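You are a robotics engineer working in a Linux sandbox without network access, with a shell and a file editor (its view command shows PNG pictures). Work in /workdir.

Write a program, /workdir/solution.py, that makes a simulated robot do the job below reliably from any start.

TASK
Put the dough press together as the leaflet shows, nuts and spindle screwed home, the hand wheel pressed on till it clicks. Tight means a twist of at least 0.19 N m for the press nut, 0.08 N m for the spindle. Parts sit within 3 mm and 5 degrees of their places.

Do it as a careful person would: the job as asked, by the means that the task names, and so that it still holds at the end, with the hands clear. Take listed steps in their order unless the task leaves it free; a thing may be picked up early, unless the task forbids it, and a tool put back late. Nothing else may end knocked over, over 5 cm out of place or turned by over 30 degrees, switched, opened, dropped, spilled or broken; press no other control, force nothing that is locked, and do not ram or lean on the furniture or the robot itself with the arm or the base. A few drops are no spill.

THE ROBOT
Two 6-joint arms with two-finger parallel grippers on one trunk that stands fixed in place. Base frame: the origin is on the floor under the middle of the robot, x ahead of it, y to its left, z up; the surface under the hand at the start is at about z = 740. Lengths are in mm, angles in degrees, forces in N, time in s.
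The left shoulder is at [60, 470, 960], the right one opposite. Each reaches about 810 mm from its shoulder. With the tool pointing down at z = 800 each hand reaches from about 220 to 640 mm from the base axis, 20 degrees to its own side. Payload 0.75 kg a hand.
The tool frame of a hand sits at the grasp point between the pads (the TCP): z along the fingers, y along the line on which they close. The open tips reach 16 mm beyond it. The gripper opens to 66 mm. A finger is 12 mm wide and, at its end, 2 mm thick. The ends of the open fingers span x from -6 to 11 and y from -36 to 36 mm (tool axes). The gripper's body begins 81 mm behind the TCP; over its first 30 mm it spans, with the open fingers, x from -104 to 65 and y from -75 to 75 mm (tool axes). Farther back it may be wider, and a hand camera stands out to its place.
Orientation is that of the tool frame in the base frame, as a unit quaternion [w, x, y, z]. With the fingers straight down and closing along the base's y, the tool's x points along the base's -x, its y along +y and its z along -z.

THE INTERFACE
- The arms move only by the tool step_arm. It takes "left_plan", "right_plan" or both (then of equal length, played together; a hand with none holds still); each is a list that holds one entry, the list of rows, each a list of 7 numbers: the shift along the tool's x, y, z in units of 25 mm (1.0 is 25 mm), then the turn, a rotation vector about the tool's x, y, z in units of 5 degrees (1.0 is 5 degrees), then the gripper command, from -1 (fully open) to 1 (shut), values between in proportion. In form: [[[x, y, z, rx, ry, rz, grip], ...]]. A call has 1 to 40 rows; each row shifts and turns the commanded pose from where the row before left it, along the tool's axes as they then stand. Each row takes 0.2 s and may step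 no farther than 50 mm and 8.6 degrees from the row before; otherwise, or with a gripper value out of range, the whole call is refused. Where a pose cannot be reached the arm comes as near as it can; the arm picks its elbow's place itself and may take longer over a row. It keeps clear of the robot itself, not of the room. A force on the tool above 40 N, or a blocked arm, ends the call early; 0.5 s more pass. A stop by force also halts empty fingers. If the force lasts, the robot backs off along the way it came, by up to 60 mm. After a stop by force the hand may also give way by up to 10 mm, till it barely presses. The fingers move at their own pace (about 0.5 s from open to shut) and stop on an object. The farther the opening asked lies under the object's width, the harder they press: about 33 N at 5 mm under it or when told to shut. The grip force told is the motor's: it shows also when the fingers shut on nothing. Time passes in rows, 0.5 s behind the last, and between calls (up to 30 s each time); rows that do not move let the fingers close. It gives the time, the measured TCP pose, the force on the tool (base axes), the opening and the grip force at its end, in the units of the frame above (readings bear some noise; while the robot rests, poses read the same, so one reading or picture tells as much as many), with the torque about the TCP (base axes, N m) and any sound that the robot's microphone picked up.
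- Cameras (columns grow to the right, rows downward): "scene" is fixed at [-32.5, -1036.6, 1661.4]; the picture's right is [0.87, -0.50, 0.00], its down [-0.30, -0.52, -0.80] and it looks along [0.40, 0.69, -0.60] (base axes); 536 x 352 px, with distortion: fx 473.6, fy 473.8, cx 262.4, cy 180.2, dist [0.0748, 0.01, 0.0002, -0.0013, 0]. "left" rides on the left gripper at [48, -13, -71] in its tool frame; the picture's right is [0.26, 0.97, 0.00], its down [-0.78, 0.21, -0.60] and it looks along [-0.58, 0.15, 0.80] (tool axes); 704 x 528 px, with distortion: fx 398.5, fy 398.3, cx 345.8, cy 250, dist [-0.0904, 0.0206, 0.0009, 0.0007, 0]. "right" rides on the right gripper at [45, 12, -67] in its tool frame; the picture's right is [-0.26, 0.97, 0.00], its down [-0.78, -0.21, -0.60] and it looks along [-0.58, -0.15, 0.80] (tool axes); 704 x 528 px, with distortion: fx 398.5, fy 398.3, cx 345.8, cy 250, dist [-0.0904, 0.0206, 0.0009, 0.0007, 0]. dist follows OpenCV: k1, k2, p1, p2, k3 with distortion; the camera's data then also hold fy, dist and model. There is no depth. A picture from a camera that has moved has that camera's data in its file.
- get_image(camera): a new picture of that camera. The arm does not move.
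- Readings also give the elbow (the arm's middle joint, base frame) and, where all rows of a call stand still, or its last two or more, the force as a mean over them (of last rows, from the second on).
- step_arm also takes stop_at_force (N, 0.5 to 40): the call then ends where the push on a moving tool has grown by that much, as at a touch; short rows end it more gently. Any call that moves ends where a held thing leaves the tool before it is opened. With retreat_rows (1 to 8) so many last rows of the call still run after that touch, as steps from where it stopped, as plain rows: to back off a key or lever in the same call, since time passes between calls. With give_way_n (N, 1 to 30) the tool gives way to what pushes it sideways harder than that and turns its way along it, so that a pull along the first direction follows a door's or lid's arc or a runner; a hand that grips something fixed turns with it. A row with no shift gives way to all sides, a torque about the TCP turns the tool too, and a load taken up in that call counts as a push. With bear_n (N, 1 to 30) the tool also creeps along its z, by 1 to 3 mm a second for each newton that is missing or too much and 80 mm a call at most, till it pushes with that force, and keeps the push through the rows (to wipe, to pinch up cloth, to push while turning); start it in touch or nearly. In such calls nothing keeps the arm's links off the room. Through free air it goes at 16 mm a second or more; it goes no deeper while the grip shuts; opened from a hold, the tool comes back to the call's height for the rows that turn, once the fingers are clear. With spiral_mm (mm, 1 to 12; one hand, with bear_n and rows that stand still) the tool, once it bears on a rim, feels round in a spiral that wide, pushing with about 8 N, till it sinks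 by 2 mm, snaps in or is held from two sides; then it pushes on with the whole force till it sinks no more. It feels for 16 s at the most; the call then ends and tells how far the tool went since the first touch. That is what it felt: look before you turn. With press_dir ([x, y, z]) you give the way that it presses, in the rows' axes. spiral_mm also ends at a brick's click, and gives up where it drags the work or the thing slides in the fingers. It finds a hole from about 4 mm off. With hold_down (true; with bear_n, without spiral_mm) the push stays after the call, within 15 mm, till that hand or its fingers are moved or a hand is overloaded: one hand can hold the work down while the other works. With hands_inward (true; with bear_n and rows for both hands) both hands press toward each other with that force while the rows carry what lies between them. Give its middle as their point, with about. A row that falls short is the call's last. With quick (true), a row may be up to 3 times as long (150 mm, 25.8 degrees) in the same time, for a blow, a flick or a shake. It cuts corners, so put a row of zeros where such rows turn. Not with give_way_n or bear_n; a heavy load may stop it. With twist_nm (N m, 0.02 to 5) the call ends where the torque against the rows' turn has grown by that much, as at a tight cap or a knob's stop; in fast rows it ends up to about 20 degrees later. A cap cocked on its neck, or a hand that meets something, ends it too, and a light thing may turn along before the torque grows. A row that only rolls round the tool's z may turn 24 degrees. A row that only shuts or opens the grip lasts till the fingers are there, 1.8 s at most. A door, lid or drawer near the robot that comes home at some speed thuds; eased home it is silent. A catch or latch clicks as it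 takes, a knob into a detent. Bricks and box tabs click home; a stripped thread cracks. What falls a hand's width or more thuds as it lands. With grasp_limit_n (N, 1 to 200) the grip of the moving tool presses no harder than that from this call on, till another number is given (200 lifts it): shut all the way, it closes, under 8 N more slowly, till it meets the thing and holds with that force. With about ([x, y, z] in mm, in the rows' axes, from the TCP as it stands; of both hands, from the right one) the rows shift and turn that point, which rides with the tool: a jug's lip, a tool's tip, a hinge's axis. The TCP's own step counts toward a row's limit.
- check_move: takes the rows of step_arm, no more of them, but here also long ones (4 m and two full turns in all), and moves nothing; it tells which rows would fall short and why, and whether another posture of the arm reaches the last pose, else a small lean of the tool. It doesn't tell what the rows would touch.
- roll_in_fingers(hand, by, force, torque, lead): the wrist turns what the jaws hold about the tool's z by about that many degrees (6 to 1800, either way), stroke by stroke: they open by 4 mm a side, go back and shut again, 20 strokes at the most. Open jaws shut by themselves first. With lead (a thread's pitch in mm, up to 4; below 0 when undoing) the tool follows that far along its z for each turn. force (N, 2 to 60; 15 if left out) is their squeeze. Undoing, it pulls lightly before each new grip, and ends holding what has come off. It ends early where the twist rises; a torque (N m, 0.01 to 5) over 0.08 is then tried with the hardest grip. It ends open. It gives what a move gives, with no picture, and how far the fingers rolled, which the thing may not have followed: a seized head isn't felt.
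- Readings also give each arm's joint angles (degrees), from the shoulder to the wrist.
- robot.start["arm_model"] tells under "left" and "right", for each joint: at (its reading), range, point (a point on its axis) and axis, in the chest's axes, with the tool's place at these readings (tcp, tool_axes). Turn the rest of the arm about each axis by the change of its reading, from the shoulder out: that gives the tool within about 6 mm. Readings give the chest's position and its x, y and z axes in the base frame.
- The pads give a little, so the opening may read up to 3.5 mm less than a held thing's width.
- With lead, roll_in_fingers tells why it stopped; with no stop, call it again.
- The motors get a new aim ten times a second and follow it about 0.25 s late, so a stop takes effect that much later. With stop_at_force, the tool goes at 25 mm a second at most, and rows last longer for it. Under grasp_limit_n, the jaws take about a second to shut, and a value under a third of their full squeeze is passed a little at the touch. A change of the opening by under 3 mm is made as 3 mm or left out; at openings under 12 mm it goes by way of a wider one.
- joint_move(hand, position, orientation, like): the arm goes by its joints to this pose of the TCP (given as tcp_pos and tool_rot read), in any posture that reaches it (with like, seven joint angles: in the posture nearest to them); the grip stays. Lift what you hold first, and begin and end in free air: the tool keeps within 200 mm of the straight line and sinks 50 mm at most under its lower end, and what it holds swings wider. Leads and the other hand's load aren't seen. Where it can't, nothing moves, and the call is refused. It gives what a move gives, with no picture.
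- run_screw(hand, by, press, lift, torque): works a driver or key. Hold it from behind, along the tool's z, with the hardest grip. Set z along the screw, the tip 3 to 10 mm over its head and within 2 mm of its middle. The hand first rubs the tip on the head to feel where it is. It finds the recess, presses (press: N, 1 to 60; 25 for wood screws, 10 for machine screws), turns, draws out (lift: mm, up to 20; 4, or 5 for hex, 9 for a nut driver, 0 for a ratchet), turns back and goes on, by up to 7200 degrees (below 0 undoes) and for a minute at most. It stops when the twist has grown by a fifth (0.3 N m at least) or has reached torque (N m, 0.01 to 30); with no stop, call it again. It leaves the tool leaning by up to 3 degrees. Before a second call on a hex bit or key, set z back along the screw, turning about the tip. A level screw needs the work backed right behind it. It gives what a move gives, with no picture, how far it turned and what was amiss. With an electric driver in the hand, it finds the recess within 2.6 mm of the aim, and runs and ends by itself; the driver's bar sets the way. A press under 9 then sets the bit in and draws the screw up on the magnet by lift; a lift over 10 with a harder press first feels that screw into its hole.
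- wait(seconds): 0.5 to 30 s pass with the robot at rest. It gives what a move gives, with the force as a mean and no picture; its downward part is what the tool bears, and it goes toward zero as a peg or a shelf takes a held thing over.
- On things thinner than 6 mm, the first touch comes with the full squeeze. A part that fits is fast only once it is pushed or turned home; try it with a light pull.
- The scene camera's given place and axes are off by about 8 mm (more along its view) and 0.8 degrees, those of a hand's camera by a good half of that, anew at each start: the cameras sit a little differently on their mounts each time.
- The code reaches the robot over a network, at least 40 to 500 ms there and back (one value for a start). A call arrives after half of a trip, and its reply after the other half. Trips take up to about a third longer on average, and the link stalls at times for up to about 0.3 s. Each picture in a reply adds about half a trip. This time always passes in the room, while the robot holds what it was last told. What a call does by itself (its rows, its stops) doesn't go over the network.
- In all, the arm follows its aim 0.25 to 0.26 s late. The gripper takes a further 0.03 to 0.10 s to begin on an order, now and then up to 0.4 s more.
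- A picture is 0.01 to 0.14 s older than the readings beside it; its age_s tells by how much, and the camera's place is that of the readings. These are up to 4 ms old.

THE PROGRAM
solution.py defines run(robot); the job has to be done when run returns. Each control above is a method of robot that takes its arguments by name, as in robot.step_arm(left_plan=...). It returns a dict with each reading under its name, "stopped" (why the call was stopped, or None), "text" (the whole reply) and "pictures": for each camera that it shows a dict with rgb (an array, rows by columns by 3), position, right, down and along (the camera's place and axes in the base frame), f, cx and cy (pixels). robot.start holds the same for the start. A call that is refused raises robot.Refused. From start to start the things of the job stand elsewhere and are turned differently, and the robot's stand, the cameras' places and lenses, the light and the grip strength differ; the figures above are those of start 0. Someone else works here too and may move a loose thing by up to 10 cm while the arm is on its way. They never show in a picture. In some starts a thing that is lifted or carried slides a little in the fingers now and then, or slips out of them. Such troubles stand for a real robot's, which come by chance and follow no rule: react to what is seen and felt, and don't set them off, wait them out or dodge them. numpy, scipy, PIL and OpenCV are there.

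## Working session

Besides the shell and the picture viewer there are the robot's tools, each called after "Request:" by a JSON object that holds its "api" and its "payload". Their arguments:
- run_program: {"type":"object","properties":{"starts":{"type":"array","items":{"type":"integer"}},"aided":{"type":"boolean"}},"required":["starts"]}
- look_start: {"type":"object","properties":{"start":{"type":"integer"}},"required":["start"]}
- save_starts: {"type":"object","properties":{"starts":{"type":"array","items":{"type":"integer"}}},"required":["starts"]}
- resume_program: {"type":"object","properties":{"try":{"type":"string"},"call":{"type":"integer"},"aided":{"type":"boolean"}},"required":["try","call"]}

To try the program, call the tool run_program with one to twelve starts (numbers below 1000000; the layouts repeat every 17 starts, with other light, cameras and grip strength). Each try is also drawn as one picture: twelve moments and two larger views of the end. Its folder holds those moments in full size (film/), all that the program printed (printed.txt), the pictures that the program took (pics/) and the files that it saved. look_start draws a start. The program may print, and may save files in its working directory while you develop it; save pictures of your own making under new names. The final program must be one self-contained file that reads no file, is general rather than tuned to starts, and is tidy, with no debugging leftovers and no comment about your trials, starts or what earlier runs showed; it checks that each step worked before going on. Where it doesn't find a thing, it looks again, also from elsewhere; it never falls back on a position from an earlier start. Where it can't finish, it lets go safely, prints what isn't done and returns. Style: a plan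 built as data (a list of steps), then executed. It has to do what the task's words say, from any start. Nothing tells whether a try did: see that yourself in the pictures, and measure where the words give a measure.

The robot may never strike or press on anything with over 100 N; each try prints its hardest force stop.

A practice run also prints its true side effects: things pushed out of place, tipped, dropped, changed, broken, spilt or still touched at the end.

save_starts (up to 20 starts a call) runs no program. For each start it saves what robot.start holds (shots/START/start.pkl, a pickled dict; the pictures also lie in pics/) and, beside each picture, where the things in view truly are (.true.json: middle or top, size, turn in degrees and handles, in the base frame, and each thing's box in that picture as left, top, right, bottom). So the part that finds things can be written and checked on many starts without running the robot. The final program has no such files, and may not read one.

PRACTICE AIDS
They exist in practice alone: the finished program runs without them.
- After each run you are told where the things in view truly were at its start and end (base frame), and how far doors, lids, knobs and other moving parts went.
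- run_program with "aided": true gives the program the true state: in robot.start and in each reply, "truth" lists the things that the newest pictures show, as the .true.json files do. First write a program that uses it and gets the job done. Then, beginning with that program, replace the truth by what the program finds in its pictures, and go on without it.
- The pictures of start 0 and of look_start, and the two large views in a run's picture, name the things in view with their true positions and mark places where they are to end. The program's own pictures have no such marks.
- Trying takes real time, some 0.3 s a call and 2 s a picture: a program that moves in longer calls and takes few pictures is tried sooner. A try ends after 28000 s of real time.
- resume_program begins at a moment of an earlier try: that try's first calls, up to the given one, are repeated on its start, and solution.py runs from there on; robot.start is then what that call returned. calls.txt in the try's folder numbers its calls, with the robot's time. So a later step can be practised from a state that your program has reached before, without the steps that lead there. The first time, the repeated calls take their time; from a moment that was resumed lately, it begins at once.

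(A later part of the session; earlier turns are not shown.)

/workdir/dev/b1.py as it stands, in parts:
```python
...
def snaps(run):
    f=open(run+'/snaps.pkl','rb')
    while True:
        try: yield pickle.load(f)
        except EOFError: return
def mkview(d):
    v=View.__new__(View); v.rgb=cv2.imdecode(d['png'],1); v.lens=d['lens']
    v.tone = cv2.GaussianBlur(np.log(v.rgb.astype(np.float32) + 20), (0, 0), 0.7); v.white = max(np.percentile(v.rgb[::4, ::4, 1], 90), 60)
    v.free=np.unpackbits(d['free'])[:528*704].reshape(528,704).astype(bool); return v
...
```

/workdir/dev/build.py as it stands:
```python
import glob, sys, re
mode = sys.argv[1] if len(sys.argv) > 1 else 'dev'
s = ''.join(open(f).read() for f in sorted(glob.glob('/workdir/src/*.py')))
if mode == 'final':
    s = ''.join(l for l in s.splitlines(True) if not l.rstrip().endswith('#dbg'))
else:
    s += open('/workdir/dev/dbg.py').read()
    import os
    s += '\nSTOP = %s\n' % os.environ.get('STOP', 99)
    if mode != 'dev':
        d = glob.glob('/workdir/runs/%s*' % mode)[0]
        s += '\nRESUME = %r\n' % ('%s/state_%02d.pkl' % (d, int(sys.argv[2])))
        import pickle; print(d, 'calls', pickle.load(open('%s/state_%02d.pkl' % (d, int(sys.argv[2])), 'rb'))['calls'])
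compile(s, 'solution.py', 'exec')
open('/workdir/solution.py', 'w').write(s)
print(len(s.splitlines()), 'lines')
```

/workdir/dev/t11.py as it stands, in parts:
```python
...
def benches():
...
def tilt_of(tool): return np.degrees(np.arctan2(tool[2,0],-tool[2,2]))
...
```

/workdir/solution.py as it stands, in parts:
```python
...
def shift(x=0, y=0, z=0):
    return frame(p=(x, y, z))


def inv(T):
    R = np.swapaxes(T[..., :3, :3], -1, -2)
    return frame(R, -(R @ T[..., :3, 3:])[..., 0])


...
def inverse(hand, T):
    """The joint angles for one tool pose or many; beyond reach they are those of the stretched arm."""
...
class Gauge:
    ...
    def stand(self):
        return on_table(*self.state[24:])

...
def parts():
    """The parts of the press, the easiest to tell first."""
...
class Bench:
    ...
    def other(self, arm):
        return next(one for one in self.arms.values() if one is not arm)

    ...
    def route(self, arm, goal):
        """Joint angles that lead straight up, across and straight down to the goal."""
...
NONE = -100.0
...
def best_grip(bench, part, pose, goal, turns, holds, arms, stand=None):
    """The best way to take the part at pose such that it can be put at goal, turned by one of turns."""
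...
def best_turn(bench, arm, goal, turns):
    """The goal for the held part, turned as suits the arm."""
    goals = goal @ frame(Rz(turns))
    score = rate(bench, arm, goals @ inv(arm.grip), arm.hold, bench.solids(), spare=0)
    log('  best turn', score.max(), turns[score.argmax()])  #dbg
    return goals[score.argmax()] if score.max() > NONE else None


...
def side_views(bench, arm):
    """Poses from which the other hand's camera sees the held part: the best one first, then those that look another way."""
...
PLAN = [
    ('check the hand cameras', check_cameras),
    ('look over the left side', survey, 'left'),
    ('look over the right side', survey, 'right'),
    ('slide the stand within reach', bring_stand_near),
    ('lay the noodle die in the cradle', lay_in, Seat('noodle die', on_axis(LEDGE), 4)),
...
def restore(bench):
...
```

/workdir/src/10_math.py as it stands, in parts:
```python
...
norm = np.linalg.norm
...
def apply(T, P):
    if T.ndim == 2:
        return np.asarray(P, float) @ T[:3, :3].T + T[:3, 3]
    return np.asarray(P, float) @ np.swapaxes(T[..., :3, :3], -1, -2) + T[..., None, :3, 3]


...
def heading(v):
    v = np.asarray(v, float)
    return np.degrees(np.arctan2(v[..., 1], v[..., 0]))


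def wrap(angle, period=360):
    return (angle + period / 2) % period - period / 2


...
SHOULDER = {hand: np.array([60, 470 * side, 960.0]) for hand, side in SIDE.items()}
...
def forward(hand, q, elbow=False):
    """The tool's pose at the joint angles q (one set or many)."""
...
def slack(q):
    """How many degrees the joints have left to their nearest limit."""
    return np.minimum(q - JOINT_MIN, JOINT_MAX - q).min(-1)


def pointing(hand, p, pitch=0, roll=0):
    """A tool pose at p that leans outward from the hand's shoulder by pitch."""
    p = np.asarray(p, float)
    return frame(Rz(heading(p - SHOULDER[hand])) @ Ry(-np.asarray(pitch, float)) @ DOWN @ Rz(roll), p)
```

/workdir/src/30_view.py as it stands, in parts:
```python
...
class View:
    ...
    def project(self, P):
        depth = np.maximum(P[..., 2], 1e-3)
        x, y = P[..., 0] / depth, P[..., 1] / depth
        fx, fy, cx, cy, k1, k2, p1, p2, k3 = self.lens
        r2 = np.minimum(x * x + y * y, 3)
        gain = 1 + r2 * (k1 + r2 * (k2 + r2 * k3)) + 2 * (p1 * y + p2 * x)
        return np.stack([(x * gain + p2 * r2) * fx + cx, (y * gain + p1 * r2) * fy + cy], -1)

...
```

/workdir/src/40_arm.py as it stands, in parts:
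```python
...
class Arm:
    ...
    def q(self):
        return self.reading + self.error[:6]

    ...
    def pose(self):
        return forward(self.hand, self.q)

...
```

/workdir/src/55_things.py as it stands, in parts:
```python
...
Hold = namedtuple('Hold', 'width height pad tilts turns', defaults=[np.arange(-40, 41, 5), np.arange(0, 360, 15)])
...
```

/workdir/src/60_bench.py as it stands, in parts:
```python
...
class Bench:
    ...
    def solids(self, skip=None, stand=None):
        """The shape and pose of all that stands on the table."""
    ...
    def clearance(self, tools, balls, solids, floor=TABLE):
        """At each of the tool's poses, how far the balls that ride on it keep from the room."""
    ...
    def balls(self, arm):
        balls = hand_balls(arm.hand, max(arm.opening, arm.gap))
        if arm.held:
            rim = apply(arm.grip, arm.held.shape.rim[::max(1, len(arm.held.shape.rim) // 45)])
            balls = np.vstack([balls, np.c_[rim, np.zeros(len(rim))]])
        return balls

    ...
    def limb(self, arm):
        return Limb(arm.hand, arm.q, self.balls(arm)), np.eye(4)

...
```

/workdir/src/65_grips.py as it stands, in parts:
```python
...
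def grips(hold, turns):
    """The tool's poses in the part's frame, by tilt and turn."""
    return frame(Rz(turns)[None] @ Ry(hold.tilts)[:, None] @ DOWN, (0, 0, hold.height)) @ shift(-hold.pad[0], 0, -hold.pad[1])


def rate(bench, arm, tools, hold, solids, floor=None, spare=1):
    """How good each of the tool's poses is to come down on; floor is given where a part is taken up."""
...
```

```bash
cd /workdir; cat dev/b1.py; cat dev/t11.py | head -60; ls shots | head -30; cat dev/show.sh
```

```text
import sys,re,pickle,glob,numpy as np
sys.path.insert(0,'/workdir'); import solution as S
from solution import *
def snaps(run):
    f=open(run+'/snaps.pkl','rb')
    while True:
        try: yield pickle.load(f)
        except EOFError: return
def mkview(d):
    v=View.__new__(View); v.rgb=cv2.imdecode(d['png'],1); v.lens=d['lens']
    v.tone = cv2.GaussianBlur(np.log(v.rgb.astype(np.float32) + 20), (0, 0), 0.7); v.white = max(np.percentile(v.rgb[::4, ::4, 1], 90), 60)
    v.free=np.unpackbits(d['free'])[:528*704].reshape(528,704).astype(bool); return v
if __name__=='__main__':
  for run in sorted(glob.glob('/workdir/runs/017*')):
    rows={}
    for d in snaps(run):
        if 'watch' in d['name']:
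            (sn,st),(pn,pt)=d['items']
            P=inv(st)@pt
            seat={'NUT':np.array([np.sign(P[0,3])*POST_X,POST_Y]),'RIBBON_DIE':np.array([0,RING_Y])}.get(pn,np.array([0,POST_Y]))
            mid=apply(P,(0,0,getattr(S,pn).height/2))
            off=np.r_[mid[:2]-seat,0]
            look=(inv(st))[:3,2].copy(); look[2]=0; look/=norm(look)
            dist=norm(pt[:3,3])
            rows.setdefault(pn,[]).append((off@look,np.cross(look,off)[2],P[2,3],dist,lean(P)))
    print(run[-7:])
    for k,v in rows.items():
        v=np.array(v); print('  ',k,len(v),'along',v[:,0].mean().round(2),v[:,0].std().round(2),'across',v[:,1].mean().round(2),v[:,1].std().round(2),'z',v[-1,2].round(2),'dist',v[:,3].mean().round(),'lean',v[:,4].mean().round(1))
from data import *
import time, sys, os
G=Bench.find.__globals__; G['Arm']=lambda robot,h: fake_arm(h,np.eye(4)); G['log']=lambda *a: None
B=pickle.load(open('benches.pkl','rb')); M={'press barrel':'barrel','press nut':'first nut','press nut2':'second nut'}
def benches():
    cache=pickle.load(open('slid.pkl','rb')) if os.path.exists('slid.pkl') else {}
    for s,(poses,state) in B.items():
        b=Bench(None); b.stand_found=True; b.gauge.state[24:]=state[24:]; poses={M.get(k,k):v for k,v in poses.items()}
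        for t in b.things: t.pose=poses[t.name]
        if s not in cache:
            for k in range(8):
                if shortfall(b.gauge.state[24:])<NEAR_ENOUGH: break
                series,tools=plan_slide(b); b.gauge.state[24:]=series[0].places[-1]
            cache[s]=b.gauge.state[24:].copy(); pickle.dump(cache,open('slid.pkl','wb'))
        b.gauge.state[24:]=cache[s]
        yield s,b
def tilt_of(tool): return np.degrees(np.arctan2(tool[2,0],-tool[2,2]))
if __name__=='__main__':
  for s,b in benches():
    print(s,b.gauge.state[24:].round(),end=' ')
    for step in PLAN[4:]:
        seat=step[2]; p=b.parts[seat.part]; place=b.gauge.stand@shift(z=seat.stop)@seat.place
        if p.name=='spindle':
            print('\n    spindle heading',round(wrap(heading(-p.pose[:2,2])-heading(p.middle-SHOULDER['right']))),'dist',round(norm((p.middle-SHOULDER['right'])[:2])),end=' ')
            for tl in (np.arange(30,71,5),np.arange(-70,-29,5)):
                g=best_grip(b,p,p.pose,place,seat.turns,[Hold(22,36,(3,9),tl)],b.arms.values())
                print('--' if g.score==NONE else '%s %.0f/%.0f'%(g.arm.hand[0],g.score,tilt_of(g.tool)),end='; ')
        else:
          for lo in (-70,-15):
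            holds=[h._replace(tilts=h.tilts[h.tilts>=lo]) for h in (p.holds[:1] if 'nut' in p.name else p.holds)]
            g=best_grip(b,p,p.pose,place,seat.turns,holds,b.arms.values())
            print(p.name[:3],'--' if g.score==NONE else '%s %.0f/%.0f'%(g.arm.hand[0],g.score,tilt_of(g.tool)),end='; ')
            if g.score==NONE or tilt_of(g.tool)>-16: break
        p.seat=seat.place
    print()
0
1
10
11
12
13
14
15
16
2
3
4
5
6
7
8
9
#!/bin/bash
# show.sh RUN FROMSTEP TOSTEP [exclude regex]
f=$(ls -d /workdir/runs/$1*| head -1)/log.txt
awk -v a=$2 -v b=$3 '/^=== STEP/{s=$3} s>=a && s<=b' $f | grep -v -E "^    send [^']*$|snap|route|regain${4:+|$4}" | sed 's/np.float64//g' | sed -E 's/([0-9]\.[0-9]{2})[0-9]+/\1/g; s/  +/ /g' | cut -c1-${W:-300}
```

```bash
cd /workdir; python dev/build.py; cat > dev/t12.py <<'E'
import sys,pickle,time,os; sys.path.insert(0,'/workdir'); os.chdir('/tmp')
import solution as S
from solution import *
S.log=lambda *a: print(*a)
class R:
    start=pickle.load(open('/workdir/shots/0/start.pkl','rb'))
    class Refused(Exception): pass
def load(run,step):
    b=Bench(R); S.RESUME='/workdir/runs/%s/state_%02d.pkl'%(run,step); restore(b); return b
if __name__=='__main__':
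  for run in ('017_start34','017_start39','017_start36'):
    b=load(run,11); seat=PLAN[11][2]; part=b.parts['spindle']
    g=best_grip(b,part,part.pose,b.gauge.stand@shift(z=seat.stop)@seat.place,seat.turns,part.holds[1:2],b.arms.values())
    print(run,g.score,b.gauge.state[24:])
    if g.score==NONE: continue
    arm=g.arm; arm.held,arm.hold,arm.grip,arm.opening=part,g.hold,inv(g.tool),0; part.pose=None; arm.gap=22
    goal=best_turn(b,arm,shift(z=seat.stop)@b.gauge.stand@seat.place,seat.turns)
    print(arm.hand,'grip[0,2]',arm.grip[0,2],'tilt',np.degrees(np.arctan2(g.tool[2,0],-g.tool[2,2])))
    arm.reading=inverse(arm.hand,shift(z=seat.entry-seat.stop+10)@goal@inv(arm.grip))-arm.error[:6]; arm.parked=False
    t=time.process_time(); Ts=side_views(b,arm); print(time.process_time()-t)
    h=b.other(arm)
    for T in Ts:
        t=time.process_time(); b.route(h,T); h.reading=inverse(h.hand,T); print('   ',h.reading.round(),round(time.process_time()-t,2))
E
python dev/t12.py
```

```text
2047 lines
017_start34 10.654885496730117 [320.69 -32.78 337.14]
  best turn 5.231465394967542 345
right grip[0,2] -0.9396926207859083 tilt -70.0
  side views 0 [(np.float64(0.62), [0.08, 0.63, 0.77])]
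0.309703237
  route left [ 340.04   84.18 1051.15] cost 0.0 room 24.284816992888366 1 1
    [  52.    1.   98.    7.   46. -111.] 0.03
017_start39 9.463208082488393 [360.37 -20.79 114.77]
  best turn 7.186025593945194 270
right grip[0,2] -0.6427876096865393 tilt -40.0
  side views 12 [(np.float64(0.37), [0.05, 0.71, 0.7]), (np.float64(0.72), [-0.61, 0.59, 0.53]), (np.float64(0.43), [0.07, 0.68, 0.73]), (np.float64(0.92), [-0.69, 0.5, 0.52])]
0.24394361800000008
  route left [ 326.24   45.37 1011.06] cost 0.0 room 28.56546157136337 1 1
    [  56.    4.  106.    8.   25. -111.] 0.03
  route left [ 243.61   58.55 1018.39] cost 0.0 room 22.94803773147536 1 1
    [ 68.  -6. 115. -10.  27.  38.] 0.03
  route left [ 329.76   53.43 1026.65] cost 0.0 room 21.266267814755484 1 1
    [  55.    3.  102.    7.   34. -110.] 0.03
  route left [ 227.42   54.91 1018.21] cost 0.0 room 18.099755711096446 1 1
    [ 72.  -8. 122. -30.  16.  85.] 0.03
017_start36 13.581928219474054 [332.27  -6.93 126.25]
  best turn 5.418262292015085 195
right grip[0,2] -0.9063077870366499 tilt -65.0
  side views 0 []
0.299079965
```

```bash
cd /workdir; cat > dev/t13.py <<'E'
from t12 import *
for run in ('017_start34','017_start36'):
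    b=load(run,11); seat=PLAN[11][2]; part=b.parts['spindle']
    g=best_grip(b,part,part.pose,b.gauge.stand@shift(z=seat.stop)@seat.place,seat.turns,part.holds[1:2],b.arms.values())
    arm=g.arm; arm.held,arm.hold,arm.grip,arm.opening=part,g.hold,inv(g.tool),0; part.pose=None; arm.gap=22
    goal=best_turn(b,arm,shift(z=seat.stop)@b.gauge.stand@seat.place,seat.turns)
    arm.reading=inverse(arm.hand,shift(z=seat.entry-seat.stop+10)@goal@inv(arm.grip))-arm.error[:6]; arm.parked=False
    print(arm.q.round(), arm.pose.round(2), forward(arm.hand,arm.q,True)[1])
    h=b.other(arm); point=(arm.pose@arm.grip)[:3,3]+(0,0,25)
    for pitch in (0,25,45):
      for roll in range(-100,101,50):
        out=[]
        for more in (0,16,32,56):
            T = pointing(h.hand, point, pitch + more, roll)
            T[:3, 3] -= T[:3, :3] @ (h.mount @ [0, -0.2 * (185 + more), 185 + more, 1])[:3]
            out.append((round(slack(inverse(h.hand,T))),round(b.clearance(T[None],b.balls(h),b.solids())[0]),round(b.clearance(T[None],b.balls(h),[b.limb(arm)])[0])))
        print(pitch,roll,out)
E
python dev/t13.py
```

```text
  best turn 5.231465394967542 345
[ 80.  48.  60. -67.  96. 111.] [[ -0.32   0.39   0.87 325.69]
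 [  0.13   0.92  -0.37  -1.79]
 [ -0.94   0.    -0.34 953.9 ]
 [  0.     0.     0.     1.  ]] [ 104.56 -210.09 1114.94]
0 -100 [(-16, 30, -25), (34, 30, -48), (38, 30, -45), (1, 30, -35)]
0 -50 [(8, 30, -27), (48, 30, -42), (32, 30, -44), (-4, 30, -35)]
0 0 [(18, 30, -32), (51, 30, -39), (29, 30, -24), (-35, 30, 1)]
0 50 [(10, 30, -15), (49, 30, -7), (31, 30, -4), (-6, 30, 11)]
0 100 [(-16, 30, 11), (37, 30, -7), (37, 30, 11), (-1, 30, 27)]
25 -100 [(46, 30, -45), (20, 30, -58), (-4, 30, -41), (-40, 30, -27)]
25 -50 [(41, 30, -54), (15, 30, -42), (-6, 30, -37), (-44, 30, 6)]
25 0 [(39, 30, -34), (11, 30, -39), (-51, 30, -12), (-57, 12, 12)]
25 50 [(41, 30, -14), (14, 30, -22), (-7, 30, -6), (-48, 30, 30)]
25 100 [(45, 30, -24), (19, 30, 9), (-5, 30, 9), (-40, 30, 24)]
45 -100 [(11, 30, -45), (-5, 30, -37), (-43, 30, -34), (-45, -4, -4)]
45 -50 [(6, 30, -41), (-31, 30, -34), (-47, 30, -16), (-46, -35, -35)]
45 0 [(3, 30, -41), (-57, 30, -16), (-58, 30, 9), (-58, -62, -62)]
45 50 [(5, 30, -33), (-36, 30, -11), (-49, 30, 18), (-49, -24, -24)]
45 100 [(10, 30, -8), (-8, 30, -3), (-43, 30, 3), (-44, 8, 8)]
  best turn 5.418262292015085 195
[ 80.  53.  47. -58. 111. 112.] [[ -0.33   0.63   0.71 302.31]
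 [  0.26   0.78  -0.57 -20.66]
 [ -0.91   0.    -0.42 954.52]
 [  0.     0.     0.     1.  ]] [ 108.88 -198.12 1091.29]
0 -100 [(-16, 30, -27), (29, 30, -48), (40, 30, -48), (1, 30, -59)]
0 -50 [(-5, 30, -41), (44, 30, -45), (34, 30, -42), (-4, 30, -64)]
0 0 [(13, 30, -43), (50, 30, -52), (30, 30, -36), (-22, 30, -21)]
0 50 [(8, 30, -32), (49, 30, -26), (31, 30, -30), (-7, 30, -5)]
0 100 [(-16, 30, 5), (37, 30, -11), (37, 30, 1), (-1, 30, -6)]
25 -100 [(47, 30, -47), (21, 30, -54), (-4, 30, -62), (-40, 30, -45)]
25 -50 [(43, 30, -46), (16, 30, -57), (-6, 30, -61), (-44, 30, -4)]
25 0 [(40, 30, -44), (12, 30, -54), (-43, 30, -38), (-56, 11, 11)]
25 50 [(41, 30, -23), (13, 30, -38), (-8, 30, -24), (-49, 28, 23)]
25 100 [(45, 30, -21), (19, 30, -22), (-5, 30, -29), (-40, 30, 11)]
45 -100 [(12, 30, -53), (-6, 30, -53), (-43, 30, -57), (-45, 0, 0)]
45 -50 [(7, 30, -60), (-26, 30, -64), (-46, 30, -36), (-46, -32, -32)]
45 0 [(3, 30, -61), (-54, 30, -34), (-57, 30, -3), (-57, -62, -62)]
45 50 [(5, 30, -34), (-40, 30, -40), (-51, 30, -11), (-50, -34, -34)]
45 100 [(10, 30, -44), (-11, 30, -40), (-43, 30, -12), (-44, 0, 0)]
```

```bash
cd /workdir/dev; cat data.py; cat > t14.py <<'E'
from t11 import *
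for s,b in benches():
    for a in b.arms.values(): a.parked=True
    print(s,b.gauge.state[24:].round(),end=' ')
    for step in PLAN[4:11]: b.parts[step[2].part].seat=step[2].place
    seat=PLAN[11][2]; p=b.parts['spindle']; place=b.gauge.stand@shift(z=seat.stop)@seat.place
    print('heading',round(wrap(heading(-p.pose[:2,2])-heading(p.middle-SHOULDER['right']))),'dist',round(norm((p.middle-SHOULDER['right'])[:2])),end=' | ')
    for tl in (np.arange(55,81,5),np.arange(30,55,5),np.arange(-50,-29,5),np.arange(-80,-54,5)):
        g=best_grip(b,p,p.pose,place,seat.turns,[Hold(22,36,(3,9),tl)],b.arms.values())
        print('--' if g.score==NONE else '%s %.0f/%.0f'%(g.arm.hand[0],g.score,tilt_of(g.tool)),end='; ')
    print()
E
python t14.py
```

```text
import glob, pickle, numpy as np, cv2
def load_src(*names):
    g = {}
    for f in sorted(glob.glob('/workdir/src/*.py')) + ['/workdir/dev/dbg.py']:
        exec(compile(open(f).read(), f, 'exec'), g)
    g['log'] = lambda *a: None
    return g
globals().update({k: v for k, v in load_src().items() if not k.startswith('__')})
def records(s):
    d = glob.glob(f'/workdir/runs/0[01][09]_start{s}')[0]
    out = pickle.load(open(d + '/log.pkl', 'rb'))
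    for e in out: e['pic']['rgb'] = cv2.imdecode(e['pic']['rgb'], 1)
    return out
def fake_arm(hand, mount):
    a = Arm.__new__(Arm); a.hand, a.error, a.told_mount, a.held, a.gap = hand, np.zeros(12), mount, None, 66
    return a
def shot(a, e, mask=True):
    v = View(e['pic']); v.reading = a.reading = inverse(a.hand, v.told @ inv(a.told_mount)); a.gap = e['gap']; v.arm = a
    if mask: v.mask_fingers(inv(a.mount), e['gap'])
    return v
def truths(recs):
    d = {}
    for e in recs:
        for t in e['truth']:
            if 'size' in t:
                if not any(norm(np.subtract(t['centre'], u['centre'])) < 6 for u in d.get(t['name'], [])): d.setdefault(t['name'], []).append(t)
    return d
def sheet(ims, cols, name='/workdir/dev/v.jpg'):
    ims = list(ims)
    while len(ims) % cols: ims.append(np.zeros_like(ims[0]))
    cv2.imwrite(name, np.vstack([np.hstack(ims[i:i + cols]) for i in range(0, len(ims), cols)]), [cv2.IMWRITE_JPEG_QUALITY, 90])
17 [308. -30. 341.] heading 147 dist 509 | r 11/70; --; --; r 12/-70; 
18 [304. -29.  99.] heading -143 dist 524 | r 13/70; --; --; r 13/-70; 
19 [327. -22. 117.] heading 109 dist 432 | r 14/70; r 12/50; r 12/-50; r 14/-65; 
20 [352.  -3. 125.] heading 107 dist 526 | --; --; --; r 7/-70; 
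21 [311. -32. 322.] heading -55 dist 575 | r 14/70; r 9/50; r 10/-45; r 13/-70; 
22 [325. -26.  98.] heading 123 dist 462 | r 9/60; r 9/40; r 10/-40; r 9/-55; 
23 [336. -13. 128.] heading -176 dist 476 | r 9/70; --; --; r 14/-65; 
24 [323.  27. 153.] heading -87 dist 347 | r 7/70; --; --; r 7/-65; 
25 [291. -25.  94.] heading 38 dist 609 | --; --; --; r 5/-70; 
26 [351.  11. 134.] heading 35 dist 618 | r 14/60; r 13/50; r 14/-40; r 13/-55; 
27 [340.  -3. 136.] heading -81 dist 594 | r 9/65; r 8/50; r 9/-50; r 9/-55; 
28 [329.  15. 147.] heading 152 dist 491 | r 13/70; --; --; r 14/-65; 
29 [295.  -3. 104.] heading -106 dist 411 | --; --; --; --; 
30 [317.  13. 153.] heading 136 dist 482 | --; --; --; --; 
31 [317. -14. 166.] heading 74 dist 384 | r 14/70; r 13/50; r 14/-50; r 13/-55; 
32 [293. -22.  87.] heading -13 dist 473 | r 15/70; r 10/50; r 11/-40; r 12/-65; 
33 [325.   3. 120.] heading -26 dist 590 | --; --; --; --; 
```

```bash
cd /workdir/dev; sed -i 's/a = Arm.__new__(Arm); a.hand, a.error, a.told_mount, a.held, a.gap = hand, np.zeros(12), mount, None, 66/a = Arm.__new__(Arm); a.hand, a.error, a.told_mount, a.held, a.gap, a.parked = hand, np.zeros(12), mount, None, 66, True/' data.py; cat > t15.py <<'E'
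from t11 import *
for s,b in benches():
    print(s,end=' ')
    for step in PLAN[4:]:
        seat=step[2]; p=b.parts[seat.part]; place=b.gauge.stand@shift(z=seat.stop)@seat.place
        if p.name!='spindle':
          for lo in (-70,-20):
            holds=[h._replace(tilts=h.tilts[(h.tilts>=lo)]) for h in (p.holds[:1] if 'nut' in p.name else p.holds)]
            g=best_grip(b,p,p.pose,place,seat.turns,holds,b.arms.values())
            print(p.name[:3] if lo==-70 else '->','--' if g.score==NONE else '%s %.0f/%.0f'%(g.arm.hand[0],g.score,tilt_of(g.tool)),end='; ')
            if g.score==NONE or tilt_of(g.tool)>-21: break
        p.seat=seat.place
    print()
E
python t15.py; cd ..; W=200 dev/show.sh 017_start36 11 11 'creep|stand right|truth' | head -50
```

```text
17 noo l 17/-5; rib l 7/-30; -> l 6/20; bar l 18/-10; pis l 19/0; yok r 15/-15; fir r 19/0; sec r 19/0; han r 17/0; 
18 noo l 15/-5; rib l 18/-5; bar l 18/-10; pis l 19/0; yok r 16/-5; fir r 19/0; sec r 15/0; han r 17/0; 
19 noo l 18/-5; rib l 18/0; bar l 19/0; pis l 19/0; yok r 15/-20; fir r 19/0; sec r 19/0; han r 17/0; 
20 noo l 18/-5; rib l 18/0; bar l 19/0; pis l 14/-30; -> l 11/30; yok r 15/-15; fir r 19/0; sec r 19/0; han r 17/0; 
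21 noo l 18/-5; rib l 15/15; bar l 19/0; pis l 15/-20; yok r 14/-25; -> r 13/-20; fir r 19/0; sec r 19/0; han r 17/0; 
22 noo l 18/-5; rib l 18/-5; bar l 19/0; pis l 18/-5; yok r 16/0; fir r 19/0; sec r 19/0; han r 17/0; 
23 noo l 18/-5; rib l 18/0; bar l 19/0; pis l 18/-5; yok r 17/0; fir r 18/0; sec --; han r 17/0; 
24 noo l 17/-5; rib l 18/0; bar l 19/0; pis l 19/0; yok r 16/0; fir r 18/0; sec r 19/0; han r 17/0; 
25 noo l 18/-5; rib l 18/0; bar l 19/0; pis l 17/-15; yok r 9/40; fir --; sec r 16/0; han r 16/-5; 
26 noo l 18/-5; rib l 17/0; bar l 19/0; pis l 19/0; yok r 16/-5; fir r 15/0; sec --; han r 16/0; 
27 noo l 18/-5; rib l 18/0; bar l 18/-5; pis l 18/-10; yok r 17/0; fir r 19/0; sec r 19/0; han r 16/0; 
28 noo l 18/-5; rib l 18/0; bar l 19/0; pis l 19/0; yok r 17/0; fir r 16/0; sec r 18/0; han r 17/0; 
29 noo l 18/-5; rib l 18/0; bar l 19/0; pis l 16/-20; yok r 15/-15; fir --; sec r 17/0; han r 16/-5; 
30 noo l 17/-5; rib l 18/0; bar l 18/0; pis l 19/0; yok r 14/-25; -> r 14/-20; fir r 19/0; sec r 19/0; han r 17/0; 
31 noo l 17/-5; rib l 18/0; bar l 19/0; pis l 18/-5; yok r 16/-5; fir r 19/0; sec r 19/0; han r 17/0; 
32 noo l 18/-5; rib l 18/0; bar l 19/0; pis l 19/0; yok r 14/-20; fir r 15/0; sec --; han r 17/0; 
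33 noo l 18/-5; rib l 18/0; bar l 18/-5; pis l 17/-15; yok r 16/-10; fir r 18/0; sec r 19/0; han r 17/0; 
=== STEP 11 screw the spindle home t 948.3 cpu 70.41 calls 436
 fetch spindle 13.58 ('right', 22, (65.0), array([ 1., 39., 94., 16., 56., 53.]))
 loose spindle (0.63, (0.91), (1.36), 76.85) [ 0.35 0.52 0.7 5.28 -0.05 -0.93]
 loose spindle (0.55, (0.91), (1.29), 80.83) [-0.89 -0.43 0.27 -0.22 -0.08 0.04]
 closed spindle 20.5 32.7 [-0.41 -0.18 -1.34 -0.2 0.31 0.81]
 held spindle 0.55 83.85 [-0.69 0.42 -0.59 0.89 0.27 -0.2 ]
 best turn 5.42 195
 held spindle 0.61 82.9 [-0.36 0.07 -0.1 0.22 -0.28 -0.05]
 held spindle 0.64 81.91 [ 0.32 -0.37 0.02 -0.35 -0.19 0.08]
 sunk 26.3 [ 0.51 0.35 26.05 1.43 1.05 -0.13] [1.2, 14.1, 6.2]
 sunk 26.3 [ 0.71 0.67 25.99 1.86 0.78 -0.2 ] [0.1, 12.7, 12.0]
 send 3 1019.3 lag [ 0.44 -0.21 3.34 -0.51 -2.02 1.95] ['the right tool went since the first touch: [0.3, -1.0, -13.9]', 'stopped in row 3 (right hand): it sank and bears again, or is held from two si
 felt 26.3 [ 1.37 0.66 12.24 2.48 0.81 1.1 ] [0.5, -0.9, 0.2] ['the right tool went since the first touch: [0.3, -1.0, -13.9]', 'stopped in row 3 (right hand): it sank and bears again, or is held from
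 watch spindle (0.74, (0.72), (1.25), 77.22) [-0.05 0.48 -0.62 -1.38 0.07 0. ] z 147.32 tcp [ -0.69 29.28 240.02]
 centre [ 0.73 0.08 -1.13]
 centre [ 0.73 0.08 -1.13]
 stroke 11.62 True twist 0.07 rolled 160.0 lag [-0.21 0.89 0.23 -0.09 0.07 -0.73] 20.5 
 watch spindle (0.57, (0.78), (1.11), 74.0) [-0.07 -0.01 -1.94 -1.17 -0.22 0. ] z 145.38 tcp [ -0.25 34.45 192.83]
 centre [1.8 1.34 0.54]
 centre [ 1.11 -0.4 -0.53]
 stroke 9.67 True twist -0.02 rolled 160.0 lag [-0.1 0.97 0.42 -0.12 0.04 -0.27] 21.1 
 watch spindle (0.59, (0.79), (1.13), 74.0) [-0.07 -0.04 -2.34 -1.3 -0.06 -0. ] z 143.04 tcp [ -0.48 32.38 192.97]
 centre [-0.02 0.32 -1.95]
 centre [-0.11 -0.74 -2.01]
 stroke 7.33 True twist -0.01 rolled 160.0 lag [-0.05 0.96 0.31 -0.13 -0.2 -0.65] 20.5 
 watch spindle (0.61, (0.85), (1.24), 74.0) [-0.04 0.16 -2.92 -1.04 -0.22 0. ] z 140.12 tcp [ -0.63 33.36 189.76]
 centre [ 0.56 0.95 -1.65]
 centre [ 0.56 0.95 -1.65]
 stroke 4.41 True twist 0.02 rolled 160.0 lag [-0.03 1.15 0.56 -0.34 -0.2 -0.18] 20.5 
 watch spindle (0.68, (0.84), (1.28), 74.0) [-0.06 -0.12 -2.28 -1.29 -0.05 0. ] z 137.84 tcp [ -0.96 32.75 188.39]
 centre [ 0.06 1. -2.56]
 centre [-0.13 -0.24 -2.82]
 send 40 1121.4 lag [ -0.04 0.91 0.3 -0.21 -0.22 -165.35] ['stopped in row 20 (right hand): the torque grew by the amount asked; the commanded pose is now the measured one']
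 stroke 2.13 False twist -0.19 rolled -5.35 lag [0. 0. 0. 0. 0. 0.] 21.1 ['stopped in row 20 (right hand): the torque grew by the amount asked; the commanded pose is now the measured one']
 watch spindle (0.59, (0.81), (1.18), 74.0) [-0.04 0.05 -1.62 -0.88 0.03 0. ] z 136.22 tcp [ -0.18 30.25 187.43]
 centre [-3.09 -2.44 -3.22]
 centre [-2.45 -1.96 1.56]
 tighten twist 0.27 rolled -156.8 lag [ 0.05 0.79 0.11 -0.21 -0.3 -3.05] 20.8 
 watch spindle (0.72, (0.66), (1.23), 76.44) [ 0.18 0.6 -1.17 -1.15 -0.11 0. ] z 134.53 tcp [ -1.13 35.97 228.47]
```

```bash
cd /workdir; awk '/^=== STEP/{s=$3} s==11' runs/017_start36/log.txt | grep snap | head -8;  awk '/^=== STEP/{s=$3} s==11' runs/016_start14/log.txt | grep -E "snap|fetch" | head -9; cat dev/sheet.py
```

```text
  snap s065_spindle
  snap s066_spindle
  snap s067_held
  snap s068_aim
  snap s069_aim
  snap s070_watch
  snap s071_watch
  snap s072_watch
import sys,cv2,numpy as np,glob,os
# usage: sheet.py out cols scale rot files...
out,cols,sc,rot=sys.argv[1],int(sys.argv[2]),float(sys.argv[3]),int(sys.argv[4])
ims=[]
for f in sys.argv[5:]:
    im=cv2.imread(f)
    if rot: im=im[::-1,::-1]
    im=cv2.resize(im,(int(704*sc),int(528*sc)),interpolation=cv2.INTER_AREA if sc<1 else cv2.INTER_CUBIC).copy()
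    cv2.putText(im,os.path.basename(f)[:-4],(5,20),0,0.6,(0,255,255),2); ims.append(im)
while len(ims)%cols: ims.append(np.zeros_like(ims[0]))
cv2.imwrite(out,np.vstack([np.hstack(ims[i:i+cols]) for i in range(0,len(ims),cols)]),[cv2.IMWRITE_JPEG_QUALITY,92])
```

```bash
cd /workdir/runs/017_start36; python ../../dev/sheet.py /workdir/dev/v.jpg 2 1 0 s067* s068* s069* s070* && echo ok
```

```text
ok
```

View /workdir/dev/v.jpg

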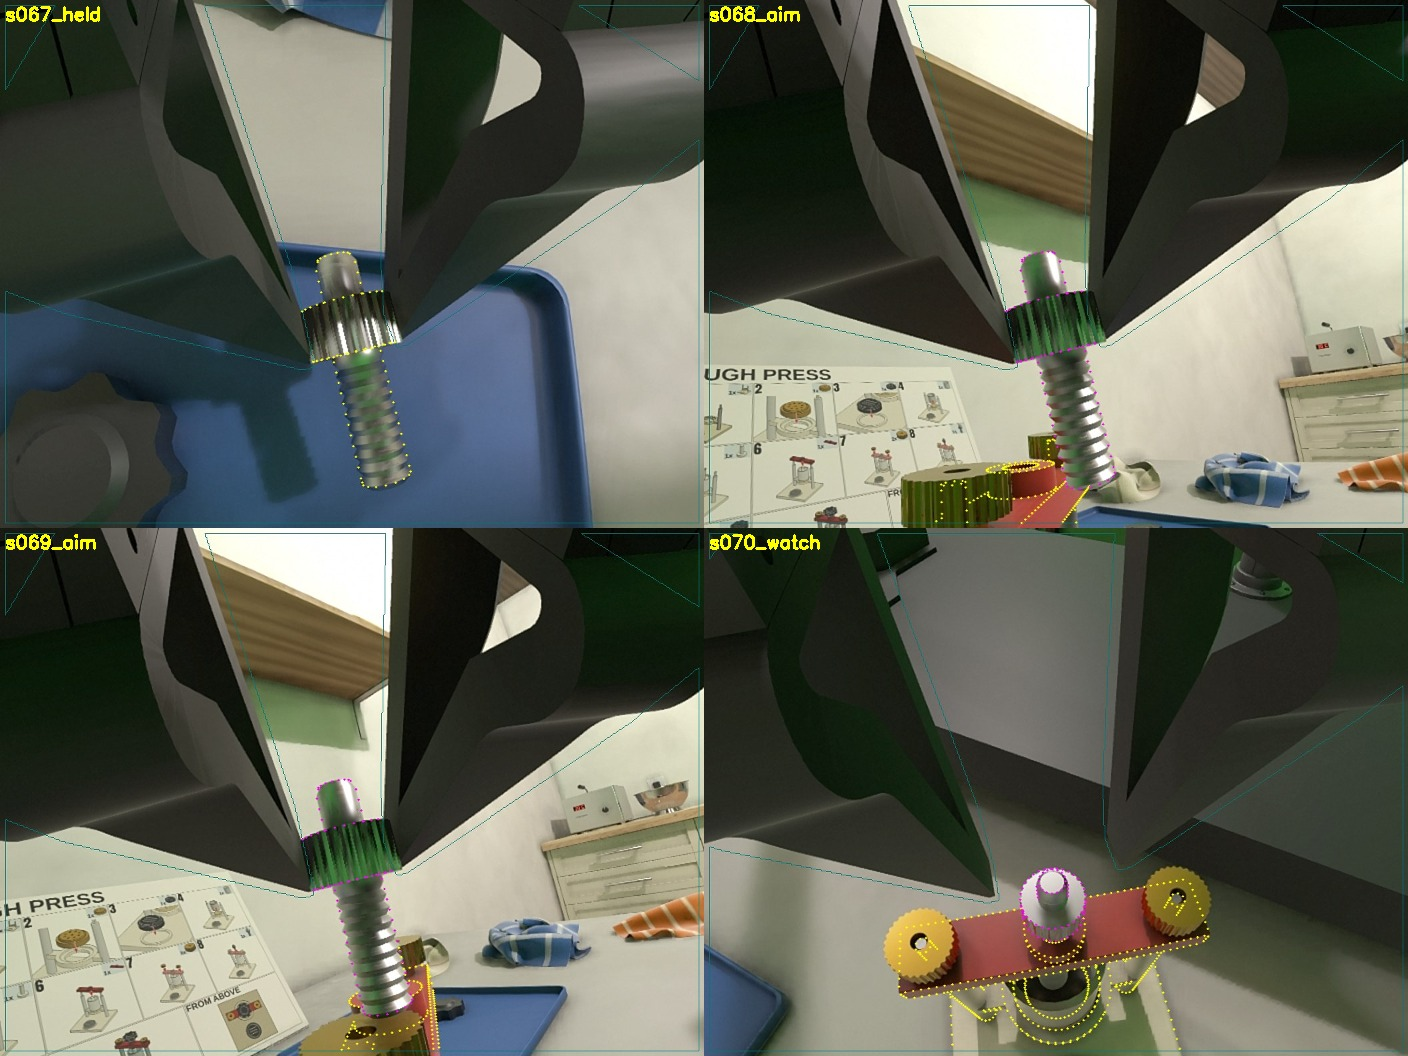

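```bash
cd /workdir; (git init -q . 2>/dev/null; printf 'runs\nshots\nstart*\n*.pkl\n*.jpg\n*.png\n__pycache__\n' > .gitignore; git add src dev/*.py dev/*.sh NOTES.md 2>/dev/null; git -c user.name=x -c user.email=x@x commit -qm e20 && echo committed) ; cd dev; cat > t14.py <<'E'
from t11 import *
for s,b in benches():
    print(s,b.gauge.state[24:].round(),end=' ')
    for step in PLAN[4:11]: b.parts[step[2].part].seat=step[2].place
    seat=PLAN[11][2]; p=b.parts['spindle']; place=b.gauge.stand@shift(z=seat.stop)@seat.place
    h=Hold(22,36,(3,9),np.arange(55,86,5)); solids=b.solids(p); floor=apply(p.pose,p.shape.rim)[:,2].min()
    for arm in b.arms.values():
        print(arm.hand[0],'put',rate(b,arm,place@grips(h,h.turns),h,solids).max(1).clip(-1).round().astype(int),end=' ')
    print('take',rate(b,b.arms['right'],p.pose@grips(h,h.turns),h,solids,floor).max(1).clip(-1).round().astype(int),end=' ')
    for h in (Hold(22,36,(3,9),np.arange(-85,86,5)),Hold(10,48.5,(3.5,11),np.arange(-85,86,5))):
        print(rate(b,b.arms['right'],p.pose@grips(h,h.turns),h,solids,floor).max().round(),end=' ')
    print()
E
python t14.py
```

```text
17 [308. -30. 341.] l put [ 6  6  6  6 -1 -1 -1] r put [ 6  6  6  6 -1 -1 -1] take [1 4 5 5 5 5 5] 7.0 9.0 
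18 [304. -29.  99.] l put [ 6  6  6  6 -1 -1 -1] r put [ 6  6  6  6 -1 -1 -1] take [-1  2  5  7  7  8  8] 9.0 9.0 
19 [327. -22. 117.] l put [ 6  6  6  6 -1 -1 -1] r put [ 6  6  6  6 -1 -1 -1] take [6 7 7 8 8 8 8] 9.0 7.0 
20 [352.  -3. 125.] l put [ 6  6  6  6 -1 -1 -1] r put [ 6  6  6  6 -1 -1 -1] take [-1 -1 -1 -1 -1 -1 -1] 2.0 8.0 
21 [311. -32. 322.] l put [ 6  6  6  6 -1 -1 -1] r put [ 6  6  6  6 -1 -1 -1] take [5 7 8 8 8 8 7] 8.0 8.0 
22 [325. -26.  98.] l put [ 6  6  6  6 -1 -1 -1] r put [ 6  6  6  6 -1 -1 -1] take [2 2 2 2 2 3 3] 4.0 9.0 
23 [336. -13. 128.] l put [ 6  6  6  6 -1 -1 -1] r put [ 6  6  6  6 -1 -1 -1] take [0 1 2 3 4 4 4] 9.0 8.0 
24 [323.  27. 153.] l put [ 6  6  6  6 -1 -1 -1] r put [ 6  6  6  6 -1 -1 -1] take [-1 -1 -1  1  1  2  1] 2.0 5.0 
25 [291. -25.  94.] l put [ 6  6  6  6 -1 -1 -1] r put [ 6  6  6  6 -1 -1 -1] take [-1 -1 -1 -1  2  2  1] 2.0 8.0 
26 [351.  11. 134.] l put [ 6  6  6  6 -1 -1 -1] r put [ 6  6  6  6 -1 -1 -1] take [7 7 7 6 4 3 0] 7.0 8.0 
27 [340.  -3. 136.] l put [ 6  6  6  6 -1 -1 -1] r put [ 6  6  6  6 -1 -1 -1] take [2 2 2 3 3 3 3] 3.0 4.0 
28 [329.  15. 147.] l put [ 6  6  6  6 -1 -1 -1] r put [ 6  6  6  6 -1 -1 -1] take [4 6 7 7 7 8 7] 9.0 9.0 
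29 [295.  -3. 104.] l put [ 6  6  6  6 -1 -1 -1] r put [ 6  6  6  6 -1 -1 -1] take [-1 -1 -1 -1 -1 -1 -1] -100.0 2.0 
30 [317.  13. 153.] l put [ 6  6  6  6 -1 -1 -1] r put [ 6  6  6  6 -1 -1 -1] take [-1 -1 -1 -1 -1 -1 -1] -100.0 0.0 
31 [317. -14. 166.] l put [ 6  6  6  6 -1 -1 -1] r put [ 6  6  6  6 -1 -1 -1] take [6 7 7 8 8 9 8] 9.0 8.0 
32 [293. -22.  87.] l put [ 6  6  6  6 -1 -1 -1] r put [ 6  6  6  6 -1 -1 -1] take [4 7 8 9 9 9 9] 9.0 9.0 
33 [325.   3. 120.] l put [ 6  6  6  6 -1 -1 -1] r put [ 6  6  6  6 -1 -1 -1] take [-1 -1 -1 -1  2  2  1] 2.0 -100.0 bash: git: command not found
```

```bash
cd /workdir; cp -r src src_e20; rm -f .gitignore; cat > dev/t16.py <<'E'
from b1 import *
ims=[]
for run in sorted(glob.glob('/workdir/runs/01[4-7]*')):
    try: L=[d for d in snaps(run) if 'ribbon' in d['name']]
    except Exception as e: continue
    for d in L[:2]:
        v=mkview(d); T=d['items'][0][1]
        g=np.mgrid[-30:30:0.25,-30:30:0.25]; P=np.stack([g[1],g[0],0*g[0]+16],-1)
        px=v.project(apply(T,P)).astype(np.float32)
        im=cv2.remap(v.rgb,px,None,cv2.INTER_CUBIC)[:,:,::-1]
        ims.append((255*(im/255.)**0.6).astype(np.uint8))
while len(ims)%6: ims.append(ims[0]*0)
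cv2.imwrite('/workdir/dev/v.jpg',np.vstack([np.hstack(ims[i:i+6]) for i in range(0,len(ims),6)]))
print(len(ims))
E
python dev/t16.py; python - <<'E'
import json,glob
f=sorted(glob.glob('/workdir/shots/0/pics/*scene*.true.json'))[0]
d=json.load(open(f))
for t in (d if isinstance(d,list) else d.get('things',d)): print(str(t)[:260])
E
```

```text
12
{'name': 'press stand', 'centre': [506.0, -119.0, 823.0], 'size': [150.0, 160.0, 166.0], 'yaw': -80.0, 'tilt': 0, 'foot_top_z': [740.0, 906.0], 'box': [225, 161, 298, 244]}
{'name': 'ribbon die', 'centre': [588.0, 91.0, 752.0], 'size': [52.0, 52.0, 16.0], 'yaw': 26.0, 'tilt': 0, 'foot_top_z': [744.0, 760.0], 'box': [244, 167, 256, 179]}
{'name': 'noodle die', 'centre': [490.0, 117.0, 752.0], 'size': [52.0, 52.0, 16.0], 'yaw': 48.0, 'tilt': 0, 'foot_top_z': [744.0, 760.0], 'box': [213, 171, 229, 183]}
{'name': 'press barrel', 'centre': [580.0, 191.0, 773.0], 'size': [51.0, 51.0, 58.0], 'yaw': -80.0, 'tilt': 0, 'foot_top_z': [744.0, 802.0]}
{'name': 'piston', 'centre': [527.0, 284.0, 776.0], 'size': [43.0, 43.0, 64.0], 'yaw': 67.0, 'tilt': 0, 'foot_top_z': [744.0, 808.0], 'box': [204, 135, 215, 155]}
{'name': 'yoke', 'centre': [628.0, -446.0, 754.0], 'size': [126.0, 26.0, 20.0], 'yaw': 92.0, 'tilt': 0, 'foot_top_z': [744.0, 764.0], 'box': [347, 255, 389, 295]}
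{'name': 'press nut', 'centre': [439.0, -369.0, 751.0], 'size': [26.0, 26.0, 15.0], 'yaw': 23.0, 'tilt': 0, 'foot_top_z': [744.0, 759.0], 'box': [284, 276, 293, 287]}
{'name': 'press nut', 'centre': [450.0, -246.0, 747.0], 'size': [26.0, 26.0, 15.0], 'yaw': -75.0, 'tilt': 0, 'foot_top_z': [740.0, 755.0], 'box': [262, 246, 272, 255]}
{'name': 'spindle', 'centre': [541.0, -306.0, 754.0], 'size': [22.0, 22.0, 54.0], 'yaw': 165.0, 'tilt': 80, 'foot_top_z': [739.0, 770.0], 'box': [297, 246, 317, 255]}
{'name': 'hand wheel', 'centre': [542.0, -478.0, 752.0], 'size': [51.0, 51.0, 16.0], 'yaw': -48.0, 'tilt': 0, 'foot_top_z': [744.0, 760.0], 'box': [337, 286, 359, 307]}
{'name': 'barrel tray', 'centre': [521.0, 186.0, 747.0], 'size': [250.0, 280.0, 14.0], 'yaw': -92.0, 'tilt': 0, 'foot_top_z': [740.0, 754.0], 'box': [177, 140, 273, 197]}
{'name': 'yoke tray', 'centre': [520.0, -402.0, 752.0], 'size': [250.0, 280.0, 24.0], 'yaw': -88.0, 'tilt': 0, 'foot_top_z': [740.0, 764.0], 'box': [251, 231, 398, 341]}
{'name': 'teal t-shirt', 'centre': [466.0, 445.0, 775.0], 'corners': [[379.0, 504.0, 755.0], [455.0, 351.0, 744.0], [555.0, 391.0, 741.0], [469.0, 554.0, 743.0]], 'top_z': 861.0, 'own_corners': [[532.0, 441.0, 741.0], [474.0, 440.0, 741.0], [432.0, 539.0, 741.
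```

View /workdir/dev/v.jpg

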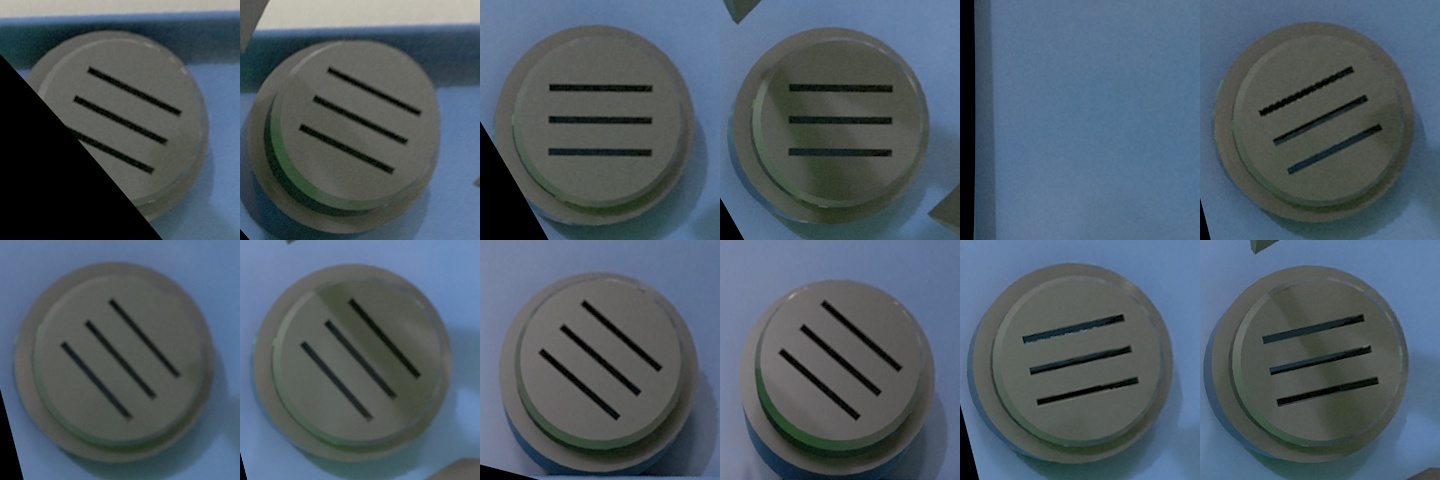

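```bash
cd /workdir; python - <<'E'
import json,glob,numpy as np
own=('press','die','piston','yoke','spindle','wheel')
for s in range(17):
    seen={}
    for f in glob.glob('shots/%d/pics/*.true.json'%s):
        d=json.load(open(f))
        for t in (d if isinstance(d,list) else d.get('things',d)):
            if 'tray' in t['name'] or not any(k in t['name'] for k in own): seen[t['name']]=t
    print(s,'; '.join('%s %s%s'%(n[-14:],np.round(t.get('centre',t.get('top',[0,0]))[:2]).astype(int).tolist(),' z%d'%t['top_z'] if 'top_z' in t else '') for n,t in seen.items() if 'centre' in t and t['centre'][0]<720 and abs(t['centre'][1])<680))
E
```

```text
0 barrel tray [521, 186]; yoke tray [520, -402]; teal t-shirt [466, 445] z861
1 barrel tray [555, 157]; yoke tray [560, -385]
2 barrel tray [546, 219]; yoke tray [539, -320]
3 yoke tray [560, -290]; barrel tray [560, 260]
4 barrel tray [553, 287]
5 yoke tray [510, -340]; barrel tray [494, 222]; teal t-shirt [466, 495] z861
6 yoke tray [510, -290]; barrel tray [512, 268]
7 yoke tray [510, -290]; barrel tray [510, 270]
8 yoke tray [575, -202]; barrel tray [559, 384]
9 barrel tray [548, 280]
10 barrel tray [502, 213]; yoke tray [516, -351]
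11 barrel tray [496, 334]; yoke tray [497, -257]
12 yoke tray [544, -215]; barrel tray [561, 375]
13 barrel tray [509, 231]; yoke tray [516, -280]
14 barrel tray [499, 272]; yoke tray [510, -290]
15 barrel tray [552, 396]; yoke tray [563, -209]; teal t-shirt [516, 645] z861
16 yoke tray [551, -314]
```

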